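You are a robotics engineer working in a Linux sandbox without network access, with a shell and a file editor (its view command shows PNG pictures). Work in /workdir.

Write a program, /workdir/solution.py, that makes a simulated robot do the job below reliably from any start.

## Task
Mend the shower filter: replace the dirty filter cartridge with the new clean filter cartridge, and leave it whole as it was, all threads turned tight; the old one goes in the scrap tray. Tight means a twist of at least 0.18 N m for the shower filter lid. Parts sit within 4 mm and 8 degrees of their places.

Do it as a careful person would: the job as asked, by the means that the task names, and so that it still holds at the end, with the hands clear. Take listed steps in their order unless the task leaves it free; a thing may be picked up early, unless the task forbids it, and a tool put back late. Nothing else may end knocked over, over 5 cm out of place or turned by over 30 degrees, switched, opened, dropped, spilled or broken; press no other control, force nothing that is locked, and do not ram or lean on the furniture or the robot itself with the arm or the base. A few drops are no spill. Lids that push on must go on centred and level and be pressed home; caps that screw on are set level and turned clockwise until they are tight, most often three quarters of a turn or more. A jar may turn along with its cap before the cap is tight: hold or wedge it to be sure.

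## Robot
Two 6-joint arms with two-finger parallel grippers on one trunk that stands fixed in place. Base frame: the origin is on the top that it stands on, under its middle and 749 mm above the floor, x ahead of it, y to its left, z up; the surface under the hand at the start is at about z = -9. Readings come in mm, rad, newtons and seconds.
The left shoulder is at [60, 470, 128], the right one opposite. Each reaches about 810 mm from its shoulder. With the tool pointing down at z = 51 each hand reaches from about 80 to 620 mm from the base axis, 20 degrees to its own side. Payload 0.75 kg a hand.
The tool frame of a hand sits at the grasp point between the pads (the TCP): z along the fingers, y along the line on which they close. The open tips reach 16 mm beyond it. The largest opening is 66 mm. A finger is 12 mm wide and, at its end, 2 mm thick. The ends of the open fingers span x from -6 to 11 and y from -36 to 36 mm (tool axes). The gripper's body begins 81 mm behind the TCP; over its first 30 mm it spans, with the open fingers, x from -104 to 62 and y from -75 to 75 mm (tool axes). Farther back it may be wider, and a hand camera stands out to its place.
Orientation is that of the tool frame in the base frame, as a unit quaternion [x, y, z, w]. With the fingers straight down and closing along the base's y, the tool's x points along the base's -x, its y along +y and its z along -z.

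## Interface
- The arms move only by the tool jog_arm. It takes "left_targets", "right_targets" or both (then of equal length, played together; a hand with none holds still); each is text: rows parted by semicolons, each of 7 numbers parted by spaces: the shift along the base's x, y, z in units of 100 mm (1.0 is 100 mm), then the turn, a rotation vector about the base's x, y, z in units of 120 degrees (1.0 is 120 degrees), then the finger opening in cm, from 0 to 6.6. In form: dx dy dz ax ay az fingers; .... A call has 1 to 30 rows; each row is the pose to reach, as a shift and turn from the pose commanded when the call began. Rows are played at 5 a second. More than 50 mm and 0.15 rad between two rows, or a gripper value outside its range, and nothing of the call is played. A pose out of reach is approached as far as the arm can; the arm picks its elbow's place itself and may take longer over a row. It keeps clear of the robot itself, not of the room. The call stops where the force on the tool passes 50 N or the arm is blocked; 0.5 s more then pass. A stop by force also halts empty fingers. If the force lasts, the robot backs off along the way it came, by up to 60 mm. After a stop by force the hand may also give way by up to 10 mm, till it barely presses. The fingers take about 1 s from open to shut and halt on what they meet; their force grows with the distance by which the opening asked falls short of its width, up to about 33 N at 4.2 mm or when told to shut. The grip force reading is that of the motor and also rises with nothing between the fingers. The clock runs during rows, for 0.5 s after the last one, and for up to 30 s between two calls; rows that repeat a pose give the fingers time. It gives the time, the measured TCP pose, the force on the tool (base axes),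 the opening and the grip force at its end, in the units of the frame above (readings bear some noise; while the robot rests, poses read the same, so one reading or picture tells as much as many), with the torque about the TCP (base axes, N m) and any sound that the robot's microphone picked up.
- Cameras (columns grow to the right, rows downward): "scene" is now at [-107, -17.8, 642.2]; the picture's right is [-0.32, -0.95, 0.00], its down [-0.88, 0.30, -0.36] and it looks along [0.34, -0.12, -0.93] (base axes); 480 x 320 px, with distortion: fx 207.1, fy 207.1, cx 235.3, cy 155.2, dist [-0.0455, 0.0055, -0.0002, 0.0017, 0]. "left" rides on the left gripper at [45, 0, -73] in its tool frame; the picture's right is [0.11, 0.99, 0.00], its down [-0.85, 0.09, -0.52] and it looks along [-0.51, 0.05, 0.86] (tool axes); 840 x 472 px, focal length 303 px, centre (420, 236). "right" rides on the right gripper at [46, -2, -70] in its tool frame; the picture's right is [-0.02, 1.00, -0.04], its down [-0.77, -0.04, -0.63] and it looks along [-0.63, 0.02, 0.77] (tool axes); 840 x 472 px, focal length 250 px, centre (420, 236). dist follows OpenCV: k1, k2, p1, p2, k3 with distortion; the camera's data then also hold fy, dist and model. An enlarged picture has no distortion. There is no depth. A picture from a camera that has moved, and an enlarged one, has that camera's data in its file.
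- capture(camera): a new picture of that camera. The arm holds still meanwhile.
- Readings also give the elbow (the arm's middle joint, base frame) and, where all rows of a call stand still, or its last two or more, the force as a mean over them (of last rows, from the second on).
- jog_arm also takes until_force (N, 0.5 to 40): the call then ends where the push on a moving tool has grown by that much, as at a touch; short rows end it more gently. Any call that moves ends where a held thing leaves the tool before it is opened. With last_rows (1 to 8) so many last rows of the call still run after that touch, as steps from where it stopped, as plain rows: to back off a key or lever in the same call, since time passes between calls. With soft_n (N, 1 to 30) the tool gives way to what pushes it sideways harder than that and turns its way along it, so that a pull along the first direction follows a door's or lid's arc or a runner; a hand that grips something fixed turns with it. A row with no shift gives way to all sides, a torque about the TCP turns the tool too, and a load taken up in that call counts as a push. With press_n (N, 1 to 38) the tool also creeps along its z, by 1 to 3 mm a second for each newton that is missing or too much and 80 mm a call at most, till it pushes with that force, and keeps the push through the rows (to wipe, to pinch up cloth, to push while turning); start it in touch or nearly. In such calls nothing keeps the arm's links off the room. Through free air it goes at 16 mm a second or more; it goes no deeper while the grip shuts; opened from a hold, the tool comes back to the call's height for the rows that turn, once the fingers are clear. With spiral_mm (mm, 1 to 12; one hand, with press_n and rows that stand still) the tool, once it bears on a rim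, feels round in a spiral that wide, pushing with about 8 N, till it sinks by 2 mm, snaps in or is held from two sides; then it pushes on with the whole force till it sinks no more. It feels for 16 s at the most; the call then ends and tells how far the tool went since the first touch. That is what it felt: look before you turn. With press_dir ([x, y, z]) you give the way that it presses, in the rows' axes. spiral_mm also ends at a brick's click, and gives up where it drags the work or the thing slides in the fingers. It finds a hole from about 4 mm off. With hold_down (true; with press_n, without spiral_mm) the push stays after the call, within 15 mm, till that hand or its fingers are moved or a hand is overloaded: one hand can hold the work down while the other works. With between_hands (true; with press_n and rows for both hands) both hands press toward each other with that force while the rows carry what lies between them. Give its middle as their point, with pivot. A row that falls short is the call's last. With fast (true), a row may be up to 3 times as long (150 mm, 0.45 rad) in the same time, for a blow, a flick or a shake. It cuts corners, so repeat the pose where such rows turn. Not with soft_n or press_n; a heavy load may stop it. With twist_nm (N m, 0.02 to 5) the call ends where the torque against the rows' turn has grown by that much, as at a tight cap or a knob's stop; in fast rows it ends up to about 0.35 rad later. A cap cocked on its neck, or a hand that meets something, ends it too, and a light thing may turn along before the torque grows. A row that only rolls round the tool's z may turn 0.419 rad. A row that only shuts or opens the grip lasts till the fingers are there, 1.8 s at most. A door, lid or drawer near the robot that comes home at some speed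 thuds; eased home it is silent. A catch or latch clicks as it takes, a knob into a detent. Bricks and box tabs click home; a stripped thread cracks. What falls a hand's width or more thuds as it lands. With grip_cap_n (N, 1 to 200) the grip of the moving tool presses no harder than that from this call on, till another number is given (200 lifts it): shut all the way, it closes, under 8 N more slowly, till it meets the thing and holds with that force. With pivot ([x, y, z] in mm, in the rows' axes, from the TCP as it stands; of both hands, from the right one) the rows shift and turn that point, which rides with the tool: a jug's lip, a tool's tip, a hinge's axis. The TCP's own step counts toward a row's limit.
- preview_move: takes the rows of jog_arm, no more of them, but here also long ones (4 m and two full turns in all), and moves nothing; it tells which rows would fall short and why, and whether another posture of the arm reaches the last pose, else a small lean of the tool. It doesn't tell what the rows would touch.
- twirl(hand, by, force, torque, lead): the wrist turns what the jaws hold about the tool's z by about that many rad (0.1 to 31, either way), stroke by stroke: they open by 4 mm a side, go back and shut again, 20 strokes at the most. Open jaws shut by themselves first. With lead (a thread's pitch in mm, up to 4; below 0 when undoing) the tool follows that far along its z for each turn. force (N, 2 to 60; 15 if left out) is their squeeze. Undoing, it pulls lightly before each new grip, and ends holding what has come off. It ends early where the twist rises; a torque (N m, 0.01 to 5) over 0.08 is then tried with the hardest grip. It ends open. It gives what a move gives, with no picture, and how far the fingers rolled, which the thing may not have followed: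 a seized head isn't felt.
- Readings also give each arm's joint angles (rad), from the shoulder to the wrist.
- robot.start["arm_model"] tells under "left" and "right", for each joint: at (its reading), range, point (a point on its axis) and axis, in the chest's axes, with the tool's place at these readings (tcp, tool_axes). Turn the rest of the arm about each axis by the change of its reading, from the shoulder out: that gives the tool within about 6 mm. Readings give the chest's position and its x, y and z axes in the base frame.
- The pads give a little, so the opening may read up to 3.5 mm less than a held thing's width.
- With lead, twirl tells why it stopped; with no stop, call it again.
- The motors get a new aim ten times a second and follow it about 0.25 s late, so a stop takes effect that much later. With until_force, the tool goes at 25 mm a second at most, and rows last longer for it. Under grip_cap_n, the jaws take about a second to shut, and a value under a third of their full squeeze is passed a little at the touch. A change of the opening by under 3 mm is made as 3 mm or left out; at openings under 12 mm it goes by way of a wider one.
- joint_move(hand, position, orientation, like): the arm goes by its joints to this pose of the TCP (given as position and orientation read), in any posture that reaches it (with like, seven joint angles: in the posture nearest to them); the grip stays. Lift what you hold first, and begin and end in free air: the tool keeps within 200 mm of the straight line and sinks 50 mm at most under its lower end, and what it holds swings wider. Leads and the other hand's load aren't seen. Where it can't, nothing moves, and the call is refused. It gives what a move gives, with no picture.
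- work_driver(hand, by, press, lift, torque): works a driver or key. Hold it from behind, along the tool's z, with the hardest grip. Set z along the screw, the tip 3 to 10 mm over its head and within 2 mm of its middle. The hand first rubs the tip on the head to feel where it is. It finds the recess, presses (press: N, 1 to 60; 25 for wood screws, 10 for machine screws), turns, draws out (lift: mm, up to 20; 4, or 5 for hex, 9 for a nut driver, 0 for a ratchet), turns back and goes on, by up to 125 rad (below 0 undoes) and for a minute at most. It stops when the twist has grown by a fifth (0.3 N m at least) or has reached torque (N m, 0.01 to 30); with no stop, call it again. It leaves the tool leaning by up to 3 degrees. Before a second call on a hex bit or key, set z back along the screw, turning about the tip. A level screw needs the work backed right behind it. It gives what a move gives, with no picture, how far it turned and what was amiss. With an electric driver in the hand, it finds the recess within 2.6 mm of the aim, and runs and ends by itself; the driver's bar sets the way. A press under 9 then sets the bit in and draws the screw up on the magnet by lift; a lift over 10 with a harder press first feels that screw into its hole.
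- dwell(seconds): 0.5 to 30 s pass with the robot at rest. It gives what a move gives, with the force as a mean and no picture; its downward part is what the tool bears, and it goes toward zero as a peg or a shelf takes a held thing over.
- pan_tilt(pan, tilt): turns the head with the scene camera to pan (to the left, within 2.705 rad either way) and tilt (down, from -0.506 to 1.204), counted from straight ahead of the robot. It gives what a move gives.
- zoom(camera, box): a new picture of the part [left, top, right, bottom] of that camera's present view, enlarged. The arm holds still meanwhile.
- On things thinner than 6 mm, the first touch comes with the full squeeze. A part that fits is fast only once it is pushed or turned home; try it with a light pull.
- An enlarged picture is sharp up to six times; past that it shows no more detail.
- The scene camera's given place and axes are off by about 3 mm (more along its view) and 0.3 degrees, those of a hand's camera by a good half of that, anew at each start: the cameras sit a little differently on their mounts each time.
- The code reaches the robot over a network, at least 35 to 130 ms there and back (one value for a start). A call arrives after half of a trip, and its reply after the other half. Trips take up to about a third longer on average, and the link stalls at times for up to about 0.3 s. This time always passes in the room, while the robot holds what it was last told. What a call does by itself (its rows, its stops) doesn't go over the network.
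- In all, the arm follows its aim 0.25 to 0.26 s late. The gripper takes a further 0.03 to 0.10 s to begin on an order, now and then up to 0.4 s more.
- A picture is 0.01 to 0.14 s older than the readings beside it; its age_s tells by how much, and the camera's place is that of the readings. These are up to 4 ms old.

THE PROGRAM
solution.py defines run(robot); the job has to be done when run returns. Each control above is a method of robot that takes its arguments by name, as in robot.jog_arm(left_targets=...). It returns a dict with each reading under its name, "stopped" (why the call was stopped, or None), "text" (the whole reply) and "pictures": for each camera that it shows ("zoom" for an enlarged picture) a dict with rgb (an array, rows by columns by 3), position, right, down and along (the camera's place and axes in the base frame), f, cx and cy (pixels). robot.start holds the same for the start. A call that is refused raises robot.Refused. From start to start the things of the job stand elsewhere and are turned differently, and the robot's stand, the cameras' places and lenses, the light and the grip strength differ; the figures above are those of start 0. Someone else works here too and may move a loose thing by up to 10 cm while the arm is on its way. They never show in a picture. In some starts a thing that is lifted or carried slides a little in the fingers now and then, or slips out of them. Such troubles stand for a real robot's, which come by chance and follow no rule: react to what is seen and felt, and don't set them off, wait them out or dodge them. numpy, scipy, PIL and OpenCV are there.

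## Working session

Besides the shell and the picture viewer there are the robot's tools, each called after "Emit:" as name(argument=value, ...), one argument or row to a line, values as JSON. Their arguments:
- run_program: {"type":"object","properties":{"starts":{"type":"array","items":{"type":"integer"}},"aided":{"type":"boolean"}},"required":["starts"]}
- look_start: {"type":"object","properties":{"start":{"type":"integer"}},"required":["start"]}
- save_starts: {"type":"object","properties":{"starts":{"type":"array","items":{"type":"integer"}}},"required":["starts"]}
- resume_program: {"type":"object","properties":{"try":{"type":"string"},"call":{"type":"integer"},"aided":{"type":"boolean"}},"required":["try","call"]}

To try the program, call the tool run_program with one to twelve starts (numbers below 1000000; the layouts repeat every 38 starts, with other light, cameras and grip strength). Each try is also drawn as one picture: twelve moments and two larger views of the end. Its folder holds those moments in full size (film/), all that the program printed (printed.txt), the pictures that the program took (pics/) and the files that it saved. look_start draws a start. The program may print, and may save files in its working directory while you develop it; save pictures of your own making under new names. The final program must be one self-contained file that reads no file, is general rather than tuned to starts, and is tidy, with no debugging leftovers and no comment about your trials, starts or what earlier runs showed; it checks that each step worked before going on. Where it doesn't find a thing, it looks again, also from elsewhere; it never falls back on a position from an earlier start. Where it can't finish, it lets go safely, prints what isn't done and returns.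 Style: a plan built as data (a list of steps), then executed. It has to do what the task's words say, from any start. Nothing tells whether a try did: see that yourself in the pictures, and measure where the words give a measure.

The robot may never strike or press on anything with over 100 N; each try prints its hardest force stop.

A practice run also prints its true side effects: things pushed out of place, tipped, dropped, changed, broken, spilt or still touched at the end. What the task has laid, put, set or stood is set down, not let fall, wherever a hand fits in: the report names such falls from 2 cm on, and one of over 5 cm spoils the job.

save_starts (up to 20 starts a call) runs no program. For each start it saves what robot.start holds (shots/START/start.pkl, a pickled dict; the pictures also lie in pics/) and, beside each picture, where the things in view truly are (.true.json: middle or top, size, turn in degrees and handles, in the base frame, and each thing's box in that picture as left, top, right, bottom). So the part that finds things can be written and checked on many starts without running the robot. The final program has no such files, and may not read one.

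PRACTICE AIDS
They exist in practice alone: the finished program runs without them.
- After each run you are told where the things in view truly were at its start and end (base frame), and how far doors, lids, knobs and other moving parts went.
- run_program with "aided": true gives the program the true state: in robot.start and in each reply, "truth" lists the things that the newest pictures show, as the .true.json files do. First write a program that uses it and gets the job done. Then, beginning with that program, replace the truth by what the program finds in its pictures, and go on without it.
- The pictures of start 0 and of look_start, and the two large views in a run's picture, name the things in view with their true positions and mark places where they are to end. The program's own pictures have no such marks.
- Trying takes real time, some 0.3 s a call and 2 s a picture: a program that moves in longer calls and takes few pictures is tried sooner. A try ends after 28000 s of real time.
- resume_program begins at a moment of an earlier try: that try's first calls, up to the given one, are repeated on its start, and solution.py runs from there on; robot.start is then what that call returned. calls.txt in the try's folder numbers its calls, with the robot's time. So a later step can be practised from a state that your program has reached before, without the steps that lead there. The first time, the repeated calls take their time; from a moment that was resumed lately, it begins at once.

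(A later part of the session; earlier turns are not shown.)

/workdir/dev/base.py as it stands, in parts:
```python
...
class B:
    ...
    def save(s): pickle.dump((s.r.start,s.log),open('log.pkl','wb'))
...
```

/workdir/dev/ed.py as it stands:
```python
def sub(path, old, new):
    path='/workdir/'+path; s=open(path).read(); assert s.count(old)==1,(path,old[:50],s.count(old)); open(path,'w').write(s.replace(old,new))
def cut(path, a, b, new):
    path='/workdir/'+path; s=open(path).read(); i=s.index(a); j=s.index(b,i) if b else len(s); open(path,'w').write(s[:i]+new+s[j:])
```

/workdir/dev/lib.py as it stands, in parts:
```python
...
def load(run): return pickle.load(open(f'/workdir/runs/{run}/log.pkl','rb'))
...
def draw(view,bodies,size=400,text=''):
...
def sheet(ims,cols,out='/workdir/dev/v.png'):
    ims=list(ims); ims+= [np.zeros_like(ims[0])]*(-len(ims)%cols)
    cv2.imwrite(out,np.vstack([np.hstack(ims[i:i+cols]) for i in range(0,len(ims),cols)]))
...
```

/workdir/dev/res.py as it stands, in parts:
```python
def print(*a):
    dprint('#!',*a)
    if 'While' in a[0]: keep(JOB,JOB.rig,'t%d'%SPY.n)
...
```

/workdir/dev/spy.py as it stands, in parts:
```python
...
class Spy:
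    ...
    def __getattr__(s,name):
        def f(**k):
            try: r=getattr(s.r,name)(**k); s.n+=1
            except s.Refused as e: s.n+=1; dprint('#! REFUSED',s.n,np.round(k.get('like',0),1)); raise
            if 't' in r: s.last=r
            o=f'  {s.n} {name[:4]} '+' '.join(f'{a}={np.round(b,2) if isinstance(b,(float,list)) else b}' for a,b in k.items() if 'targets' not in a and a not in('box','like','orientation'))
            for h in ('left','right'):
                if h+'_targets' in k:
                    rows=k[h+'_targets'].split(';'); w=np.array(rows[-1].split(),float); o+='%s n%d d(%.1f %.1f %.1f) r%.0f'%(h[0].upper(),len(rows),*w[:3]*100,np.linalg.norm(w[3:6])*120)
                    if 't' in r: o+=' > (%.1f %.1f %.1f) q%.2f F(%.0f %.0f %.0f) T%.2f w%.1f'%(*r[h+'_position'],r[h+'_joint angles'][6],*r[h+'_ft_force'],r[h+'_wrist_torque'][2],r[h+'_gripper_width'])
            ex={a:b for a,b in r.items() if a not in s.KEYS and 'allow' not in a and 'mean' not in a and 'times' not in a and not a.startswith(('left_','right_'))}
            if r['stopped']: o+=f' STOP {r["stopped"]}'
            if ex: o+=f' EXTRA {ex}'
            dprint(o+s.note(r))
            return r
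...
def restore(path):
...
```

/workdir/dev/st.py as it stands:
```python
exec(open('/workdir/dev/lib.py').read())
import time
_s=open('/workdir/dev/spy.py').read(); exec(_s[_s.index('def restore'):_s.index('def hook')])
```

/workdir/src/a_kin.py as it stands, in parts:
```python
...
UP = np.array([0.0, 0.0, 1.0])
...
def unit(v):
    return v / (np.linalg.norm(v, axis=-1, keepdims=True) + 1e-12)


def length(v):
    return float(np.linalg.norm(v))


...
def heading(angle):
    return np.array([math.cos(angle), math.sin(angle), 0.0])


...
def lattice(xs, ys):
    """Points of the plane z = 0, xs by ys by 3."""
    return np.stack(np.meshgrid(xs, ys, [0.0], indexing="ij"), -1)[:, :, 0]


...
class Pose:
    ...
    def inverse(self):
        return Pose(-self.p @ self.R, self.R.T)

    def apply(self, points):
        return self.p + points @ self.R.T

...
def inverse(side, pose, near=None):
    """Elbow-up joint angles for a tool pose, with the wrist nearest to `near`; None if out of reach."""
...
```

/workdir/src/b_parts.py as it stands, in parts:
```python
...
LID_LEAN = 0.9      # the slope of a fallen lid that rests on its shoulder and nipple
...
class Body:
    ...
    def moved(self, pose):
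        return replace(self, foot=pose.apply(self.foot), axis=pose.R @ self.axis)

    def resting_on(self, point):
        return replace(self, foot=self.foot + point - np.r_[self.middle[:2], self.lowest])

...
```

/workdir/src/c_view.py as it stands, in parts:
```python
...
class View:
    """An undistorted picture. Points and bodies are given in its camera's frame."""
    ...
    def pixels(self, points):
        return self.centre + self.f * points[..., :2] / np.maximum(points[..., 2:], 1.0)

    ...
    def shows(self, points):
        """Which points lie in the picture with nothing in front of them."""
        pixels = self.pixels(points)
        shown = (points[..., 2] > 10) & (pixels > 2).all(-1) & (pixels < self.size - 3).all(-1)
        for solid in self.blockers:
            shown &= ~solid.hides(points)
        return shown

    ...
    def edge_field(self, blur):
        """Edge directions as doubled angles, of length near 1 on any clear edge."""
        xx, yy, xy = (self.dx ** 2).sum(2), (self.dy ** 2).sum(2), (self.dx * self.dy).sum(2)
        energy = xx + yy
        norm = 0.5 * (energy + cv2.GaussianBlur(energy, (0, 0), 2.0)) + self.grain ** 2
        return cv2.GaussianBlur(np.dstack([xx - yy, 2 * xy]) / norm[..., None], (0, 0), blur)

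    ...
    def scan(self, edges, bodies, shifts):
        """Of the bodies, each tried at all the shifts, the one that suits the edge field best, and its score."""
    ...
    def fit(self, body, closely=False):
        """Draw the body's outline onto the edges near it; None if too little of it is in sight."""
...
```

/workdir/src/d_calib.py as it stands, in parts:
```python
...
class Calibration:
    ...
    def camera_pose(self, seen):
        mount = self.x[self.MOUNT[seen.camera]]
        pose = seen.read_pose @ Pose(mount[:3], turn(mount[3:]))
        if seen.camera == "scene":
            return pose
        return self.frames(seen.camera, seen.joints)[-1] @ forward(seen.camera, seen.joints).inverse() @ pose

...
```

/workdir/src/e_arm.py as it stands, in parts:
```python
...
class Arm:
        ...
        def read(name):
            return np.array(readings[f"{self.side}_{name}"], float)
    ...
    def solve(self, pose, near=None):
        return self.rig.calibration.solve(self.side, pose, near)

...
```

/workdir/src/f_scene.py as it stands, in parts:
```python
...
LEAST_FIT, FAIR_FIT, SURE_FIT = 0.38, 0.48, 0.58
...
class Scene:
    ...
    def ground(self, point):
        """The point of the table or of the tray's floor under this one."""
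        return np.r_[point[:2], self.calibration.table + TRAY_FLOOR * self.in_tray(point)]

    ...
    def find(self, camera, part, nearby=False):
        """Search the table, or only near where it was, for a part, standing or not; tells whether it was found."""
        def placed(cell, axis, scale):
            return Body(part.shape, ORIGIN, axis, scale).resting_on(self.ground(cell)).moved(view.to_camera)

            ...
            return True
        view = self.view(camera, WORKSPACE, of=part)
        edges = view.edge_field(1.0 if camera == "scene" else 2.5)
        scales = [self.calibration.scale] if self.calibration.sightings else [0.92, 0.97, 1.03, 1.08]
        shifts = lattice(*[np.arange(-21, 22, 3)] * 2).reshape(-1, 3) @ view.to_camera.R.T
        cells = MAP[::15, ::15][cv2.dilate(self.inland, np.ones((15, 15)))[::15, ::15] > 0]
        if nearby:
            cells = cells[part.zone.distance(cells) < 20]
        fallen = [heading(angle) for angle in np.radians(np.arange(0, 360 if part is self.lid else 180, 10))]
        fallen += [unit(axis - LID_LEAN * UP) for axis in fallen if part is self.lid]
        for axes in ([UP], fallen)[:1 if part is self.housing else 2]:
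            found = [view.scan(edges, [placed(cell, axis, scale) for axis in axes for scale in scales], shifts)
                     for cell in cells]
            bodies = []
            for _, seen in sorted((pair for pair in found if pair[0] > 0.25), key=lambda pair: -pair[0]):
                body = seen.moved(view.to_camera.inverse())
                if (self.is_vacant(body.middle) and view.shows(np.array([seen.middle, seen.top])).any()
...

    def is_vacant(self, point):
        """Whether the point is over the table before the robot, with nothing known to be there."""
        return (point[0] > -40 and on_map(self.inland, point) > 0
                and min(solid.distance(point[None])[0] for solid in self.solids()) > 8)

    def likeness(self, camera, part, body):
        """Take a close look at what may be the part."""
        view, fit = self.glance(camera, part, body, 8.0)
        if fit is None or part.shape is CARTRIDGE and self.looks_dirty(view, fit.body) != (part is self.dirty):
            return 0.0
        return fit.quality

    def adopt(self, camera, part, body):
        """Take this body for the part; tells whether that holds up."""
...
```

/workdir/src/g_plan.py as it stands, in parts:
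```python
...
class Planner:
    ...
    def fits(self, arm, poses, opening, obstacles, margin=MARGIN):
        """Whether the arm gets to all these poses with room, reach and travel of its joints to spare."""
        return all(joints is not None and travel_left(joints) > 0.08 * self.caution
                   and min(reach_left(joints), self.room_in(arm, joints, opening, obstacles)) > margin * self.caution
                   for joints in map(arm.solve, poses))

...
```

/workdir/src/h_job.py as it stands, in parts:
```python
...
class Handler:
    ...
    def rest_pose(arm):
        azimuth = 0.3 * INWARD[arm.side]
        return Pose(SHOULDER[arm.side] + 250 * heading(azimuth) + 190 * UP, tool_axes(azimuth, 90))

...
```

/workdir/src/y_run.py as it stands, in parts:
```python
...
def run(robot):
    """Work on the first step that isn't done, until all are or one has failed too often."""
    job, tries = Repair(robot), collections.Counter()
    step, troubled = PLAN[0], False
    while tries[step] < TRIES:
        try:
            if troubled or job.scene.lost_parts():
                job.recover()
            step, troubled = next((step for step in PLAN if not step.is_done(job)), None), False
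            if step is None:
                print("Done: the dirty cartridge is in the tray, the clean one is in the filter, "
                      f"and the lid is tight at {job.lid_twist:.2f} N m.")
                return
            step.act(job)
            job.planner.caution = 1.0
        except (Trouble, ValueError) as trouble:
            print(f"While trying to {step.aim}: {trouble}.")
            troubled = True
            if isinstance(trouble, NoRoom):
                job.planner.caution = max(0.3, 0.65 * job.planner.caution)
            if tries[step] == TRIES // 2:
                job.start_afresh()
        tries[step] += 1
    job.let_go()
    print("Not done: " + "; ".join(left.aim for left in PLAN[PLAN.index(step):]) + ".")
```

Emit:
run_program(
  starts=[2000,2001,2002,2003,2004,2005,2006,2007,2008,2009],
  aided=true,
)

```text
start 2000: the program ran to its end; ended at 538 s after 346 calls; force stops 0; side effects: none; picture: runs/063_start2000/film.png
truly, at the start (base frame, mm): shower filter housing middle [80.0, 67.0, 31.0], turned 85.0 degrees; clean filter cartridge middle [312.0, 125.0, 39.0], turned 10.0 degrees; shower filter lid middle [80.0, 67.0, 92.0], turned 85.0 degrees; scrap tray top [150.0, -122.0, -4.0], turned -6.0 degrees; scrap tray middle [150.0, -122.0, 6.0], turned -6.0 degrees
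truly, at the end (base frame, mm): shower filter housing middle [99.0, 52.0, 31.0], turned 83.0 degrees; clean filter cartridge middle [312.0, 125.0, 39.0], turned 10.0 degrees; shower filter lid middle [244.0, -15.0, 20.0], turned -158.0 degrees; dirty filter cartridge middle [41.0, -206.0, 10.0], turned 28.0 degrees; scrap tray top [149.0, -124.0, -4.0], turned -7.0 degrees; scrap tray middle [149.0, -124.0, 6.0], turned -7.0 degrees

start 2001: the program ran to its end; ended at 1021 s after 425 calls; force stops 0; side effects: none; picture: runs/063_start2001/film.png
truly, at the start (base frame, mm): shower filter housing middle [117.0, -181.0, 39.0], turned -170.0 degrees; clean filter cartridge middle [152.0, -98.0, 47.0], turned 3.0 degrees; shower filter lid middle [117.0, -181.0, 102.0], turned -69.0 degrees; dirty filter cartridge middle [117.0, -181.0, 61.0], turned -170.0 degrees; scrap tray top [142.0, 149.0, 3.0], turned -83.0 degrees; leaflet middle [426.0, -101.0, 142.0], turned -78.0 degrees
truly, at the end (base frame, mm): shower filter housing middle [120.0, -185.0, 39.0], turned -169.0 degrees; clean filter cartridge middle [265.0, -160.0, 47.0], turned -18.0 degrees; shower filter lid middle [51.0, -315.0, 28.0], turned -89.0 degrees; dirty filter cartridge middle [120.0, -185.0, 61.0], turned -169.0 degrees; scrap tray top [142.0, 149.0, 3.0], turned -83.0 degrees; leaflet middle [426.0, -101.0, 142.0], turned -78.0 degrees; scrap tray middle [142.0, 149.0, 14.0], turned -83.0 degrees

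start 2002: the program ran to its end; ended at 1337 s after 447 calls; force stops 0; side effects: none; picture: runs/063_start2002/film.png
truly, at the start (base frame, mm): shower filter housing middle [215.0, -162.0, 33.0], turned -170.0 degrees; clean filter cartridge middle [165.0, 37.0, 41.0], turned -2.0 degrees; shower filter lid middle [215.0, -162.0, 95.0], turned -170.0 degrees; dirty filter cartridge middle [215.0, -162.0, 55.0], turned -170.0 degrees; scrap tray top [82.0, 272.0, -2.0], turned -79.0 degrees; leaflet middle [458.0, 58.0, 135.0], turned -89.0 degrees; scrap tray middle [82.0, 272.0, 9.0], turned -79.0 degrees
truly, at the end (base frame, mm): shower filter housing middle [220.0, -163.0, 33.0], turned -169.0 degrees; clean filter cartridge middle [165.0, 37.0, 41.0], turned -2.0 degrees; shower filter lid middle [201.0, -255.0, 22.0], turned -131.0 degrees; dirty filter cartridge middle [221.0, -163.0, 55.0], turned -169.0 degrees; scrap tray top [82.0, 272.0, -2.0], turned -79.0 degrees; scrap tray middle [82.0, 272.0, 9.0], turned -79.0 degrees; leaflet middle [458.0, 58.0, 135.0], turned -89.0 degrees

start 2003: the program ran to its end; ended at 1831 s after 796 calls; force stops 0; side effects: none; picture: runs/063_start2003/film.png
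truly, at the start (base frame, mm): shower filter housing middle [84.0, 72.0, 31.0], turned -41.0 degrees; clean filter cartridge middle [109.0, -40.0, 39.0], turned -82.0 degrees; shower filter lid middle [84.0, 72.0, 89.0], turned -41.0 degrees; scrap tray top [41.0, 251.0, -1.0], turned -75.0 degrees
truly, at the end (base frame, mm): shower filter housing middle [118.0, 38.0, 31.0], turned -40.0 degrees; clean filter cartridge middle [109.0, -40.0, 39.0], turned -82.0 degrees; shower filter lid middle [109.0, -142.0, 23.0], turned -70.0 degrees; dirty filter cartridge middle [160.0, 35.0, 11.0], turned -167.0 degrees; scrap tray top [41.0, 251.0, -1.0], turned -75.0 degrees; scrap tray middle [41.0, 251.0, 11.0], turned -75.0 degrees; leaflet middle [343.0, 26.0, 120.0], turned -91.0 degrees

start 2004: the program ran to its end; ended at 420 s after 361 calls; force stops 0; side effects: none; picture: runs/063_start2004/film.png
truly, at the start (base frame, mm): shower filter housing middle [42.0, 98.0, 34.0], turned 127.0 degrees; clean filter cartridge middle [124.0, 0.0, 43.0], turned 148.0 degrees; shower filter lid middle [42.0, 98.0, 95.0], turned -53.0 degrees; scrap tray top [49.0, -159.0, 1.0], turned 88.0 degrees
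truly, at the end (base frame, mm): shower filter housing middle [93.0, 56.0, 34.0], turned 126.0 degrees; clean filter cartridge middle [160.0, 54.0, 15.0], turned 173.0 degrees; shower filter lid middle [202.0, 23.0, 31.0], turned -33.0 degrees; dirty filter cartridge middle [26.0, -169.0, 47.0], turned 113.0 degrees; scrap tray top [49.0, -159.0, 1.0], turned 88.0 degrees

start 2005: the program ran to its end; ended at 767 s after 635 calls; force stops 0; side effects: none; picture: runs/063_start2005/film.png
truly, at the start (base frame, mm): shower filter housing middle [113.0, 106.0, 31.0], turned 120.0 degrees; clean filter cartridge middle [134.0, 230.0, 40.0], turned -53.0 degrees; shower filter lid middle [113.0, 106.0, 98.0], turned 114.0 degrees; scrap tray top [93.0, -166.0, -5.0], turned 78.0 degrees
truly, at the end (base frame, mm):

start 2006: the program ran to its end; ended at 1301 s after 486 calls; force stops 0; side effects: none; picture: runs/063_start2006/film.png
truly, at the start (base frame, mm): shower filter housing middle [168.0, 85.0, 34.0], turned 92.0 degrees; clean filter cartridge middle [89.0, 123.0, 43.0], turned 8.0 degrees; shower filter lid middle [168.0, 85.0, 100.0], turned 92.0 degrees; dirty filter cartridge middle [168.0, 85.0, 58.0], turned 92.0 degrees; scrap tray top [107.0, -151.0, -3.0], turned 107.0 degrees
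truly, at the end (base frame, mm): shower filter housing middle [168.0, 90.0, 34.0], turned 91.0 degrees; clean filter cartridge middle [90.0, 122.0, 43.0], turned 8.0 degrees; shower filter lid middle [82.0, 172.0, 23.0], turned -60.0 degrees; dirty filter cartridge middle [21.0, 205.0, 13.0], turned -15.0 degrees; scrap tray top [107.0, -151.0, -3.0], turned 107.0 degrees; scrap tray middle [107.0, -151.0, 7.0], turned 107.0 degrees

start 2007: the program ran to its end; ended at 697 s after 574 calls; force stops 0; side effects: none; picture: runs/063_start2007/film.png
truly, at the start (base frame, mm): shower filter housing middle [111.0, 95.0, 36.0], turned 94.0 degrees; clean filter cartridge middle [28.0, 173.0, 45.0], turned -82.0 degrees; shower filter lid middle [111.0, 95.0, 103.0], turned -28.0 degrees; scrap tray top [128.0, -118.0, 0.0], turned 93.0 degrees
truly, at the end (base frame, mm): shower filter housing middle [110.0, 102.0, 36.0], turned 98.0 degrees; clean filter cartridge middle [110.0, 102.0, 60.0], turned 151.0 degrees; shower filter lid middle [110.0, 102.0, 102.0], turned -151.0 degrees; dirty filter cartridge middle [127.0, -120.0, 49.0], turned 76.0 degrees

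start 2008: the program ran to its end; ended at 423 s after 338 calls; force stops 0; side effects: none; picture: runs/063_start2008/film.png
truly, at the start (base frame, mm): shower filter housing middle [194.0, -55.0, 30.0], turned -30.0 degrees; clean filter cartridge middle [99.0, -64.0, 38.0], turned 34.0 degrees; shower filter lid middle [194.0, -55.0, 91.0], turned 146.0 degrees; dirty filter cartridge middle [194.0, -55.0, 52.0], turned -30.0 degrees; scrap tray top [51.0, 183.0, -4.0], turned 110.0 degrees; leaflet middle [439.0, 107.0, 115.0], turned -92.0 degrees; scrap tray middle [51.0, 183.0, 6.0], turned 110.0 degrees
truly, at the end (base frame, mm): shower filter housing middle [195.0, -59.0, 30.0], turned -31.0 degrees; clean filter cartridge middle [44.0, -90.0, 10.0], turned -86.0 degrees; shower filter lid middle [200.0, -166.0, 26.0], turned 137.0 degrees; dirty filter cartridge middle [58.0, 189.0, 42.0], turned -92.0 degrees; scrap tray top [51.0, 182.0, -4.0], turned 110.0 degrees; leaflet middle [439.0, 107.0, 115.0], turned -92.0 degrees

start 2009: the program ran to its end; ended at 558 s after 450 calls; force stops 0; side effects: none; picture: runs/063_start2009/film.png
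truly, at the start (base frame, mm): shower filter housing middle [143.0, 54.0, 34.0], turned 53.0 degrees; clean filter cartridge middle [100.0, 198.0, 43.0], turned -178.0 degrees; shower filter lid middle [143.0, 54.0, 102.0], turned -160.0 degrees; scrap tray top [47.0, -173.0, -4.0], turned 89.0 degrees; scrap tray middle [47.0, -173.0, 8.0], turned 89.0 degrees
truly, at the end (base frame, mm): shower filter housing middle [145.0, 56.0, 34.0], turned 53.0 degrees; clean filter cartridge middle [146.0, 56.0, 59.0], turned -92.0 degrees; shower filter lid middle [145.0, 56.0, 102.0], turned 90.0 degrees; dirty filter cartridge middle [46.0, -172.0, 48.0], turned 38.0 degrees
```

```bash
cd /workdir && for d in runs/063_*; do echo "== $d"; grep -E '^#(!|P DROP| find)' $d/out.txt | sed 's/While trying to //' | uniq -c | cut -c5-170 | head -22; done
```

```text
== runs/063_start2000
  1 # find scene filter True err [0.8 1.7 2.2]
  1 # find scene clean cartridge True err [-0.6  2.6  1.8]
  1 #P DROP lid
  1 #! unscrew the lid and stand it aside: the held thing left the tool (test).
  1 #! unscrew the lid and stand it aside: the lid has left the fingers.
  2 # find scene lid False
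  1 # find left lid True err [-1.   0.  -0.3]
  1 #P DROP dirty cartridge
  1 #! put the dirty cartridge in the scrap tray: the held thing left the tool (test).
  1 #! put the dirty cartridge in the scrap tray: the dirty cartridge has left the fingers.
  1 # find scene dirty cartridge True err [ 4.  -1.  -0.5]
  3 #! put the dirty cartridge in the scrap tray: no arm can take the dirty cartridge as it lies.
  1 # find scene filter True err [-1.5  2.2 -1.8]
  1 # find scene clean cartridge True err [-1.2  3.  -2.1]
  1 # find scene dirty cartridge True err [-2.  2. -1.]
  2 # find scene lid False
  1 # find left lid True err [-1.  -0.  -1.2]
  3 #! put the dirty cartridge in the scrap tray: no arm can take the dirty cartridge as it lies.
  1 #! Not done: put the dirty cartridge in the scrap tray; seat the clean cartridge in the housing; set the lid level on its thread; turn the lid tight; stand the fi
== runs/063_start2001
  1 # find scene filter True err [-2.1  0.6 -4.9]
  1 # find scene clean cartridge True err [-3.4  1.6 -4.8]
  1 #P DROP clean cartridge
  1 #! unscrew the lid and stand it aside: the held thing left the tool (test).
  1 #! unscrew the lid and stand it aside: the clean cartridge has left the fingers.
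  1 # find scene clean cartridge False
  1 # find scene clean cartridge True err [-6.2  2.8 -2.4]
  1 #P DROP lid
  1 #! unscrew the lid and stand it aside: the held thing left the tool (test).
  1 #! unscrew the lid and stand it aside: the lid has left the fingers.
  2 # find scene lid False
  1 # find left lid False
  1 # find scene lid False
  1 # find right lid False
  1 # find scene lid False
  1 #! unscrew the lid and stand it aside: the lid is not to be seen.
  1 # find scene filter True err [-7.   3.3 -2.9]
  1 # find scene clean cartridge True err [-8.3  4.2 -3. ]
  2 # find scene lid False
  1 # find left lid False
  1 # find scene lid False
  1 # find right lid False
== runs/063_start2002
  1 # find scene filter True err [-2.   2.3  0.2]
  1 # find scene clean cartridge True err [-3.7  0.3  0.3]
  1 #P DROP lid
  1 #! unscrew the lid and stand it aside: the held thing left the tool (test).
  1 #! unscrew the lid and stand it aside: the lid has left the fingers.
  2 # find scene lid False
  1 # find left lid False
  1 # find scene lid False
  1 # find right lid False
  1 # find scene lid False
  1 #! unscrew the lid and stand it aside: the lid is not to be seen.
  2 # find scene lid False
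  1 # find left lid False
  1 # find scene lid False
  1 # find right lid False
  1 # find scene lid False
  1 #! unscrew the lid and stand it aside: the lid is not to be seen.
  2 # find scene lid False
  1 # find left lid False
  1 # find scene lid False
  1 # find right lid False
  1 # find scene lid False
== runs/063_start2003
  1 # find scene filter True err [ 0.3 -0.6 -0.3]
  1 # find scene clean cartridge True err [-0.9  0.  -0.9]
  1 #P DROP lid
  1 #! unscrew the lid and stand it aside: the held thing left the tool (test).
  1 #! unscrew the lid and stand it aside: the lid has left the fingers.
  2 # find scene lid False
  1 # find left lid False
  1 # find scene lid False
  1 # find right lid False
  1 # find scene lid False
  1 #! unscrew the lid and stand it aside: the lid is not to be seen.
  2 # find scene lid False
  1 # find left lid False
  1 # find scene lid False
  1 # find right lid False
  1 # find scene lid False
  1 #! unscrew the lid and stand it aside: the lid is not to be seen.
  2 # find scene lid False
  1 # find left lid False
  1 # find scene lid False
  1 # find right lid False
  1 # find scene lid False
== runs/063_start2004
  1 # find scene filter True err [ 0.9  0.7 -1.4]
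  1 # find scene clean cartridge True err [ 3.4  0.6 -3.8]
  1 #! unscrew the lid and stand it aside: there is no way to put the lid down as it is held.
  1 #P DROP dirty cartridge
  1 #! put the dirty cartridge in the scrap tray: the held thing left the tool (test).
  1 #! put the dirty cartridge in the scrap tray: the dirty cartridge has left the fingers.
  1 # find scene dirty cartridge True err [ 1.9  0.5 -4.3]
  1 #! put the dirty cartridge in the scrap tray: the dirty cartridge is not where it was.
  1 # find scene dirty cartridge True err [ 0.5 -1.1 -3.4]
  1 #P DROP clean cartridge
  1 #! seat the clean cartridge in the housing: the held thing left the tool (test).
  1 #! seat the clean cartridge in the housing: the clean cartridge has left the fingers.
  1 # find scene clean cartridge False
  1 # find scene clean cartridge True err [ 2.   3.  -3.2]
  3 #! seat the clean cartridge in the housing: no arm can take the clean cartridge as it lies.
  1 # find scene filter True err [ 0.1  1.3 -2.8]
  1 # find scene clean cartridge True err [ -1.  -18.   -3.3]
  1 # find scene dirty cartridge True err [ 0.2 -0.5 -3.7]
  1 # find scene lid True err [-1.5  2.2 -2.5]
  3 #! seat the clean cartridge in the housing: no arm can take the clean cartridge as it lies.
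  1 #! Not done: seat the clean cartridge in the housing; set the lid level on its thread; turn the lid tight; stand the filter back where it was; clear the hands and
== runs/063_start2005
  1 # find scene filter True err [-3.8 -4.6  4.3]
  1 # find scene clean cartridge True err [-3.2 -5.5  2.9]
  1 #! REFUSED 147 [1.1 0.4 0.  1.9 0.6 1.7 2.7]
  1 #! REFUSED 148 [1.1 0.4 0.  1.9 0.6 1.7 2.7]
  1 #! REFUSED 149 [1.1 0.4 0.  1.9 0.6 1.7 2.7]
  1 #! REFUSED 150 [1.1 0.4 0.  1.9 0.6 1.7 2.7]
  1 #! REFUSED 151 [1.1 0.4 0.  1.9 0.6 1.7 2.7]
  1 #! unscrew the lid and stand it aside: the left arm has no clear way.
  1 #P DROP dirty cartridge
  1 #! put the dirty cartridge in the scrap tray: the held thing left the tool (test).
  1 #! put the dirty cartridge in the scrap tray: the dirty cartridge has left the fingers.
  1 # find scene dirty cartridge True err [-4.  -3.  -2.2]
  1 #! LAY dirty cartridge from [195.   60.    7.8] [-0.2  1.   0. ] to [150.  -48.    7.8] [0.9 0.5 0. ] tilt 95
  1 #! put the dirty cartridge in the scrap tray: the dirty cartridge is not where it was.
  1 # find scene dirty cartridge True err [-3.  -2.  -2.2]
  1 #! LAY dirty cartridge from [156.   24.    7.8] [ 0.  1. -0.] to [132.  -48.    7.8] [0.5 0.9 0. ] tilt 95
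  1 #! put the dirty cartridge in the scrap tray: the right arm has no clear way.
  1 #! put the dirty cartridge in the scrap tray: there is no way to put the dirty cartridge down as it is held.
  1 # find scene filter True err [-1.6 -2.7 -2.8]
  1 # find scene clean cartridge True err [-1.9 -2.7 -3. ]
  1 # find scene dirty cartridge True err [ 0.  -2.  -2.7]
  1 # find scene lid True err [-2.7 -3.8 -1.5]
== runs/063_start2006
  1 # find scene filter True err [-3.9  3.3  2.1]
  1 # find scene clean cartridge True err [-3.2  4.2  0.4]
  1 #P DROP lid
  1 #! unscrew the lid and stand it aside: the held thing left the tool (test).
  1 #! unscrew the lid and stand it aside: the lid has left the fingers.
  2 # find scene lid False
  1 # find left lid False
  1 # find scene lid False
  1 # find right lid False
  1 # find scene lid False
  1 #! unscrew the lid and stand it aside: the lid is not to be seen.
  2 # find scene lid False
  1 # find left lid False
  1 # find scene lid False
  1 # find right lid False
  1 # find scene lid False
  1 #! unscrew the lid and stand it aside: the lid is not to be seen.
  2 # find scene lid False
  1 # find left lid False
  1 # find scene lid False
  1 # find right lid False
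  1 # find scene lid False
== runs/063_start2007
  1 # find scene filter True err [-5.2 -0.1 -0.1]
  1 # find scene clean cartridge True err [-4.   0.3 -1.2]
  1 #P DROP lid
  1 #! unscrew the lid and stand it aside: the held thing left the tool (test).
  1 #! unscrew the lid and stand it aside: the lid has left the fingers.
  1 # find scene lid True err [-2.  -2.  -0.2]
  1 #P DROP dirty cartridge
  1 #! put the dirty cartridge in the scrap tray: the held thing left the tool (test).
  1 #! put the dirty cartridge in the scrap tray: the dirty cartridge has left the fingers.
  1 # find scene dirty cartridge True err [-3.   0.2 -1.8]
  1 #P DROP clean cartridge
  1 #! seat the clean cartridge in the housing: the held thing left the tool (test).
  1 #! seat the clean cartridge in the housing: the clean cartridge has left the fingers.
  1 # find scene clean cartridge True err [-12.  -6.  -2.]
  1 #! LAY clean cartridge from [ 27. 171.  13.] [-0.5  0.9  0. ] to [ 60. 204.  13.] [-1.  0.  0.] tilt 95
  1 #! REFUSED 307 [ 1.5 -0.2  0.   2.7 -0.7 -0.3 -0.4]
  1 #! REFUSED 311 [ 1.5 -0.2  0.   2.7 -0.8 -0.3 -1.2]
  1 #! REFUSED 315 [ 1.2 -0.2  0.   2.7 -1.  -0.6 -2.4]
  1 #! REFUSED 319 [ 1.3 -0.1  0.   2.7 -1.  -0.7 -2.6]
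  1 #! LAY lid from [186.  282.   26.8] [ 0.5  0.6 -0.7] to [132.  204.   23.8] [1. 0. 0.] tilt 95
  1 #! Done: the dirty cartridge is in the tray, the clean one is in the filter, and the lid is tight at 0.61 N m.
== runs/063_start2008
  1 # find scene filter True err [-0.8  5.8  2.3]
  1 # find scene clean cartridge True err [-0.1  4.5  2.3]
  1 #P DROP lid
  1 #! unscrew the lid and stand it aside: the held thing left the tool (test).
  1 #! unscrew the lid and stand it aside: the lid has left the fingers.
  1 # find scene lid True err [ 1.6  4.2 -2.7]
  1 #P DROP dirty cartridge
  1 #! put the dirty cartridge in the scrap tray: the held thing left the tool (test).
  1 #! put the dirty cartridge in the scrap tray: the dirty cartridge has left the fingers.
  1 # find scene dirty cartridge False
  1 #! put the dirty cartridge in the scrap tray: the left arm cannot reach that far.
  1 # find scene dirty cartridge False
  1 # find scene dirty cartridge True err [ 1.4  3.4 -3.7]
  1 #P DROP clean cartridge
  1 #! seat the clean cartridge in the housing: the held thing left the tool (test).
  1 #! seat the clean cartridge in the housing: the clean cartridge has left the fingers.
  1 # find scene clean cartridge True err [ -2. -24.  -3.]
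  1 # find scene clean cartridge True err [ 1.  3. -3.]
  3 #! seat the clean cartridge in the housing: no arm can take the clean cartridge as it lies.
  1 # find scene filter True err [ 0.3  3.1 -4.5]
  1 # find scene clean cartridge True err [-2.   3.  -3.3]
  1 # find scene dirty cartridge True err [ 0.1  2.7 -3.4]
== runs/063_start2009
  1 # find scene filter True err [-3.2  0.6  3. ]
  1 # find scene clean cartridge True err [-2.3 -1.6  2.1]
  1 #P DROP lid
  1 #! unscrew the lid and stand it aside: the held thing left the tool (test).
  1 #P DROP dirty cartridge
  1 #! put the dirty cartridge in the scrap tray: the held thing left the tool (test).
  1 #! put the dirty cartridge in the scrap tray: the dirty cartridge has left the fingers.
  1 # find scene dirty cartridge False
  1 # find scene dirty cartridge True err [ 0.2 -0.2 -2.9]
  1 #P DROP clean cartridge
  1 #! seat the clean cartridge in the housing: the held thing left the tool (test).
  1 #! seat the clean cartridge in the housing: the clean cartridge has left the fingers.
  1 # find scene clean cartridge False
  1 # find scene clean cartridge True err [ 0.1  0.9 -3. ]
  1 #! Done: the dirty cartridge is in the tray, the clean one is in the filter, and the lid is tight at 0.62 N m.
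```

```bash
cd /workdir && python3 - <<'E'
from PIL import Image, ImageDraw
import glob
out=Image.new('RGB',(1600,1200))
for i,s in enumerate((2000,2001,2002,2003,2004,2005,2006,2008)):
    im=Image.open(sorted(glob.glob(f'runs/063_start{s}/film/*.png'))[-1]).crop((130,130,500,290)).resize((800,300*800*160//(370*300)),Image.LANCZOS).resize((694,300))
    ImageDraw.Draw(im).text((4,4),str(s),fill='yellow')
    out.paste(im,((i%2)*700,(i//2)*300))
out.crop((0,0,1400,1200)).save('pics/t063.png')
E
```

```text
(no output)
```

View /workdir/pics/t063.png

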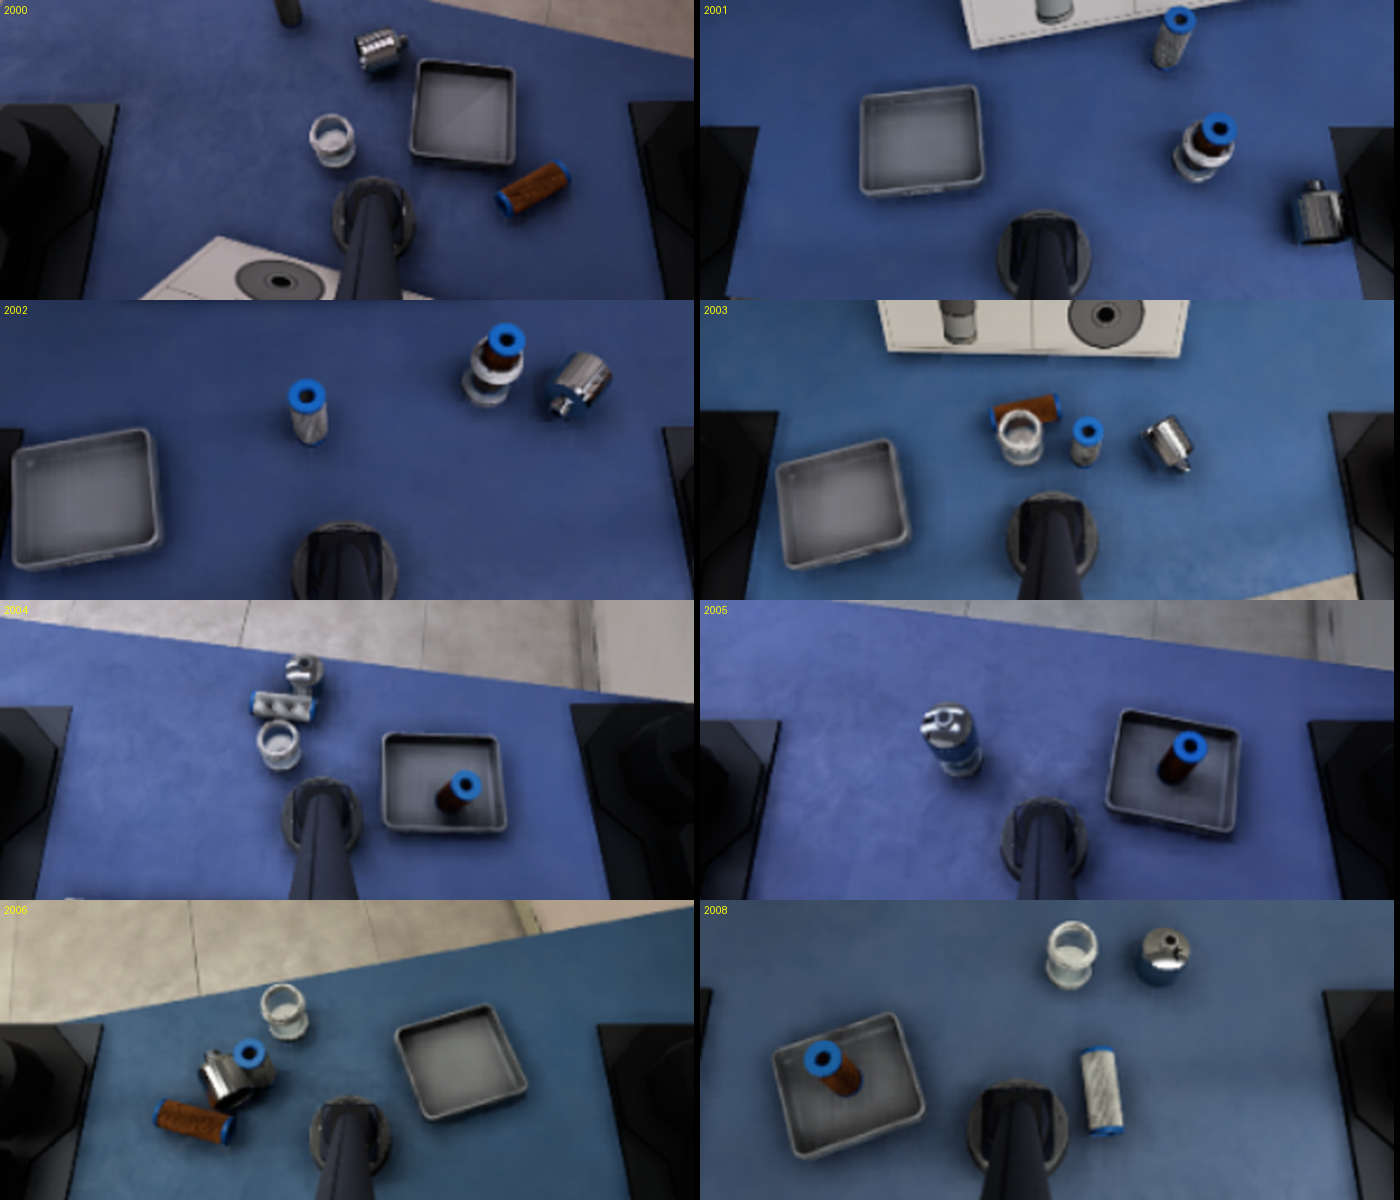

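```bash
cd /workdir && for s in 2000 2001 2002 2003 2006; do echo == $s; awk '/DROP lid/{f=1} f' runs/063_start$s/out.txt | grep -E 'likeness|# find' | head -9; done; cat > dev/t7.py <<'E'
exec(open('/workdir/dev/st.py').read())
ims=[]
for s in (2000,2001,2002,2003,2006):
    best={}
    for d in fits(f'063_start{s}'):
        if d['name']=='LID' and d['r'] is not None and 'lid' in d['T'] and d['T']['lid']['tilt']>60 and not isinstance(d['reach'],tuple):
            b=d['r'].moved(d['v'].to_camera.inverse())
            if length(b.middle-d['T']['lid']['centre'])<14 and abs(b.axis[2])<0.3 and (d['cam'] not in best or best[d['cam']][0]<.0):
                f=d['v'].fit(d['r'],True)
                if f: best[d['cam']]=(f.quality,draw(d['v'],[f.body],330,'%d %s %d q%.2f z%.2f'%(s,d['cam'],d['n'],f.quality,b.axis[2])))
    ims+=[v[1] for v in best.values()]
sheet(ims,4)
E
python3 dev/t7.py
```

```text
== 2000
 likeness 0.00 [234.  -3.  26.] [-0.  0.  1.]
 likeness 0.43 [234.   -6.   22.4] [ 0.7 -0.  -0.7]
 likeness 0.40 [129.   72.   22.4] [ 0.6  0.4 -0.7]
 likeness 0.00 [147.  120.   22.4] [ 0.6  0.5 -0.7]
 likeness 0.00 [234.  162.   22.4] [ 0.7 -0.1 -0.7]
 likeness 0.00 [216.  -12.   22.4] [-0.6 -0.5 -0.7]
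# find scene lid False
 likeness 0.00 [228.  -9.  26.] [-0.  0.  1.]
 likeness 0.00 [285. 111.  26.] [-0.  0.  1.]
== 2001
 likeness 0.00 [  36.  -300.    31.8] [ 0. -0.  1.]
 likeness 0.00 [ 123.  -123.    31.8] [ 0. -0.  1.]
 likeness 0.40 [  36.  -318.    28.1] [ 0.1 -0.7 -0.7]
 likeness 0.00 [ 123.  -216.    28.1] [-0.1 -0.7 -0.7]
 likeness 0.00 [ -24.  -309.    28.1] [ 0.6 -0.4 -0.7]
 likeness 0.00 [ -21.  -324.    28.1] [ 0.1 -0.7 -0.7]
 likeness 0.00 [  84.  -240.    25.3] [0.6 0.8 0. ]
# find scene lid False
 likeness 0.00 [  36.  -300.    31.8] [ 0. -0.  1.]
== 2002
# find scene lid False
 likeness 0.00 [ 213.  -264.    24.5] [-0. -0.  1.]
 likeness 0.00 [ 246.  -198.    20.8] [ 0.1 -0.7 -0.7]
 likeness 0.00 [ 87.  240.   24.8] [ 0.7  0.3 -0.7]
 likeness 0.00 [ 69.  234.   24.8] [ 0.3 -0.7 -0.7]
 likeness 0.00 [ 30.  303.   24.8] [-0.5  0.6 -0.7]
 likeness 0.00 [ 192.  -237.    20.8] [ 0.3  0.7 -0.7]
# find scene lid False
 likeness 0.00 [ 228.  -132.    20.8] [-0.1 -0.7 -0.7]
== 2003
 likeness 0.00 [  36.  -141.    20.1] [-0.3  0.7 -0.7]
 likeness 0.00 [  30.  -153.    17.5] [-0.9 -0.5  0. ]
 likeness 0.40 [ 102.  -120.    20.1] [-0.3  0.7 -0.7]
 likeness 0.00 [114.  -15.   20.1] [ 0.1  0.7 -0.7]
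 likeness 0.38 [ 123.  -156.    20.1] [-0.1  0.7 -0.7]
# find scene lid False
 likeness 0.00 [ 102.  -126.    23.5] [-0.  0.  1.]
 likeness 0.41 [ 105.  -123.    20.1] [-0.3  0.7 -0.7]
 likeness 0.00 [114.  -15.   20.1] [ 0.1  0.7 -0.7]
== 2006
 likeness 0.00 [ 87.  156.   24.3] [-0.1  0.7 -0.7]
 likeness 0.00 [132.  141.   24.3] [ 0.7 -0.1 -0.7]
 likeness 0.00 [108.  294.   21.4] [ 0.6 -0.8 -0. ]
 likeness 0.00 [ 84.  198.   24.3] [ 0.5  0.6 -0.7]
 likeness 0.00 [108.  315.   24.3] [ 0.5  0.6 -0.7]
# find scene lid False
 likeness 0.00 [ 69.  177.   28.1] [-0. -0.  1.]
 likeness 0.00 [ 87.  156.   24.3] [-0.1  0.7 -0.7]
 likeness 0.45 [ 60.  168.   21.4] [-0.9 -0.5  0. ]
```

View /workdir/dev/v.png

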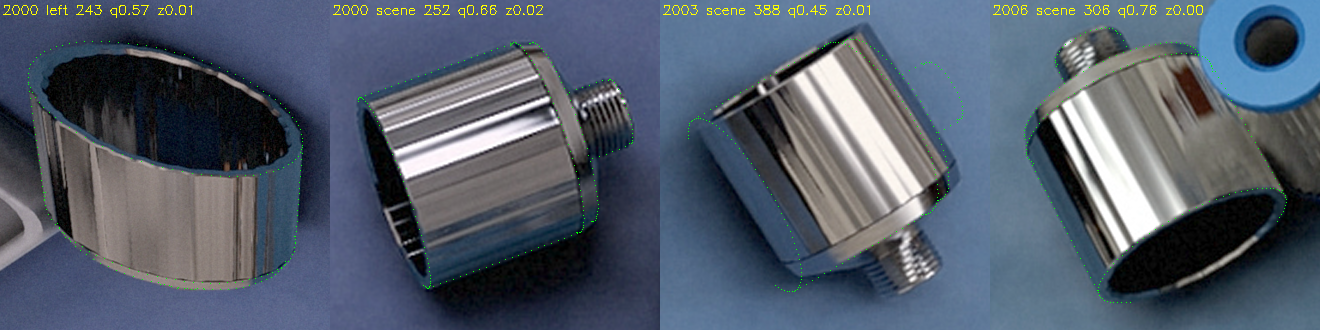

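```bash
cd /workdir && python3 - <<'E'
exec(open('dev/ed.py').read())
cut('src/f_scene.py','''        fallen = [heading(angle)''','''    def is_vacant''','''        lying = [heading(angle) for angle in np.radians(np.arange(0, 360 if part is self.lid else 180, 10))]
        leaning = [unit(axis - LID_LEAN * UP) for axis in lying if part is self.lid]
        for axes in ([UP], lying)[:1 if part is self.housing else 2]:
            found = [view.scan(edges, [placed(cell, axis, scale) for axis in axes for scale in scales], shifts)
                     for cell in cells]
            bodies = []
            for _, seen in sorted((pair for pair in found if pair[0] > 0.25), key=lambda pair: -pair[0]):
                body = seen.moved(view.to_camera.inverse())
                if (self.is_vacant(body.middle) and view.shows(np.array([seen.middle, seen.top])).any()
                        and all(length(body.middle - other.middle) > 10 for other in bodies)):
                    bodies.append(body)
            likely = ([self.likeliest_lie(camera, part, body, lying + leaning) for body in bodies[:5]]
                      if axes is lying else bodies[:3])
            likeness = {body: self.likeness(camera, part, body) for body in likely}
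            best = max(likeness, key=likeness.get, default=None)
            if best and likeness[best] > FAIR_FIT and self.adopt(camera, part, best):
                return True
        return False

''')
sub('src/f_scene.py','''    def likeness(self,''','''    def likeliest_lie(self, camera, part, body, axes):
        """The body laid, near its place, along the one of these axes that suits a close picture best."""
        def quality(seen):
            fit = view.fit(seen)
            return fit.quality if fit else 0.0

        view, place = self.view(camera, body.middle, body.shape.height, part), self.ground(body.middle)
        edges = view.edge_field(max(1.0, 1.2 * view.f / length(view.to_camera.apply(place))))
        shifts = lattice(*[np.arange(-24, 25, 1.5)] * 2).reshape(-1, 3) @ view.to_camera.R.T
        found = [view.scan(edges, [replace(body, axis=axis).resting_on(place).moved(view.to_camera)], shifts)
                 for axis in axes]
        best = max((seen for _, seen in sorted(found, key=lambda pair: -pair[0])[:12]), key=quality)
        return best.moved(view.to_camera.inverse())

    def likeness(self,''')
E
ls runs/063_start200[0-7]/t*.pkl | tr '\n' ' '
cat > dev/t8.py <<'E'
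exec(open('/workdir/dev/st.py').read())
import re
def test(run,pk,name):
    J=restore(f'runs/{run}/{pk}.pkl'); S=J.scene; part=getattr(S,name); n0=int(pk[1:])
    pics=[]
    for f in sorted(glob.glob(f'runs/{run}/pics/*_zoom.json')):
        d=json.load(open(f))
        if d['position'][2]>600: pics.append((int(re.findall(r'(\d+)_zoom',f)[0]),f,d))
    pics.sort()
    close=[d for d in fits(run) if d['n']>=n0 and d['cam']=='scene']
    T=close[-1]['T'][name]
    def picture(camera,points,margin=0.0):
        points=np.reshape(points,(-1,3))
        n,f,d=[p for p in pics if p[2]['f']<400][-1]; d=dict(d,rgb=cv2.imread(f[:-4]+'png')[...,::-1]); wide=View(d,'scene')
        if len(points)==4: return wide
        c=points.mean(0); off=lambda d:length(d['v'].pixels(d['v'].to_camera.apply(c))-d['v'].size/2)
        b=min(close,key=off)
        if off(b)<70: return b['v']
        u=wide.pixels(S.calibration.camera_pose(wide).inverse().apply(c)); k=1220/wide.f
        M=np.array([[k,0,240-k*u[0]],[0,k,160-k*u[1]]])
        return View(dict(d,rgb=cv2.warpAffine(np.ascontiguousarray(d['rgb']),M,(480,320),flags=cv2.INTER_CUBIC),f=1220,cx=k*d['cx']+M[0,2],cy=k*d['cy']+M[1,2]),'scene')
    J.rig.picture=picture
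    for a in J.arms.values(): a.joints=a.solve(J.rest_pose(a))
    part.last_seen=None; L=[]
    _l=S.likeness
    def l(c,p,b): r=_l(c,p,b); L.append((round(r,2),int(length(b.middle-T['centre'])))); return r
    S.likeness=l
    t=time.time(); r=S.find('scene',part); print(run,name,r,T['centre'],T['tilt'],r and (S.body(part).middle,S.body(part).axis),L,'%.0fs'%(time.time()-t),flush=True)
for s,k,name in ((2000,1,'lid'),(2001,-1,'lid'),(2002,2,'lid'),(2003,2,'lid'),(2006,2,'lid'),(2000,-4,'dirty'),(2008,-4,'clean'),(2004,-4,'clean')):
    run=f'063_start{s}'; pk=sorted(glob.glob(f'runs/{run}/t*.pkl'),key=lambda f:int(f.split('/t')[-1][:-4]))
    test(run,pk[max(k if s!=2001 else -3,-len(pk))].split('/')[-1][:-4],name)
E
python3 dev/t8.py
```

```text
runs/063_start2000/t207.pkl runs/063_start2000/t208.pkl runs/063_start2000/t275.pkl runs/063_start2000/t276.pkl runs/063_start2000/t294.pkl runs/063_start2000/t296.pkl runs/063_start2000/t298.pkl runs/063_start2000/t342.pkl runs/063_start2000/t344.pkl runs/063_start2000/t346.pkl runs/063_start2001/t213.pkl runs/063_start2001/t214.pkl runs/063_start2001/t276.pkl runs/063_start2001/t331.pkl runs/063_start2001/t378.pkl runs/063_start2001/t425.pkl runs/063_start2001/t87.pkl runs/063_start2001/t88.pkl runs/063_start2002/t181.pkl runs/063_start2002/t182.pkl runs/063_start2002/t235.pkl runs/063_start2002/t277.pkl runs/063_start2002/t319.pkl runs/063_start2002/t367.pkl runs/063_start2002/t407.pkl runs/063_start2002/t447.pkl runs/063_start2003/t239.pkl runs/063_start2003/t240.pkl runs/063_start2003/t303.pkl runs/063_start2003/t345.pkl runs/063_start2003/t388.pkl runs/063_start2003/t438.pkl runs/063_start2003/t483.pkl runs/063_start2003/t518.pkl runs/063_start2003/t519.pkl runs/063_start2003/t569.pkl runs/063_start2003/t613.pkl runs/063_start2003/t657.pkl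 runs/063_start2003/t714.pkl runs/063_start2003/t755.pkl runs/063_start2003/t796.pkl runs/063_start2004/t202.pkl runs/063_start2004/t252.pkl runs/063_start2004/t253.pkl runs/063_start2004/t291.pkl runs/063_start2004/t318.pkl runs/063_start2004/t319.pkl runs/063_start2004/t338.pkl runs/063_start2004/t339.pkl runs/063_start2004/t340.pkl runs/063_start2004/t359.pkl runs/063_start2004/t360.pkl runs/063_start2004/t361.pkl runs/063_start2005/t151.pkl runs/063_start2005/t203.pkl runs/063_start2005/t204.pkl runs/063_start2005/t225.pkl runs/063_start2005/t252.pkl runs/063_start2005/t254.pkl runs/063_start2005/t319.pkl runs/063_start2005/t418.pkl runs/063_start2005/t419.pkl runs/063_start2006/t157.pkl runs/063_start2006/t158.pkl runs/063_start2006/t211.pkl runs/063_start2006/t252.pkl runs/063_start2006/t293.pkl runs/063_start2006/t333.pkl runs/063_start2006/t334.pkl runs/063_start2006/t354.pkl runs/063_start2006/t355.pkl runs/063_start2006/t356.pkl runs/063_start2006/t412.pkl runs/063_start2006/t449.pkl runs/063_start2006/t486.pkl runs/063_start2007/t143.pkl runs/063_start2007/t144.pkl runs/063_start2007/t185.pkl runs/063_start2007/t186.pkl runs/063_start2007/t246.pkl runs/063_start2007/t247.pkl 063_start2000 lid False [244.0, -15.0, 20.0] 90 False [(0.0, 15), (0.0, 287), (0.43, 15), (0.44, 302), (0.44, 14), (0.47, 298), (0.0, 90)] 34s
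063_start2001 lid True [51.0, -315.0, 28.0] 90 (array([  42.  , -312.  ,   25.17]), array([ 1., -0., -0.])) [(0.0, 23), (0.0, 45), (0.68, 9), (0.47, 409), (0.0, 630), (0.0, 515), (0.0, 510)] 33sbash: 14663 Killed                     python3 dev/t8.py
```

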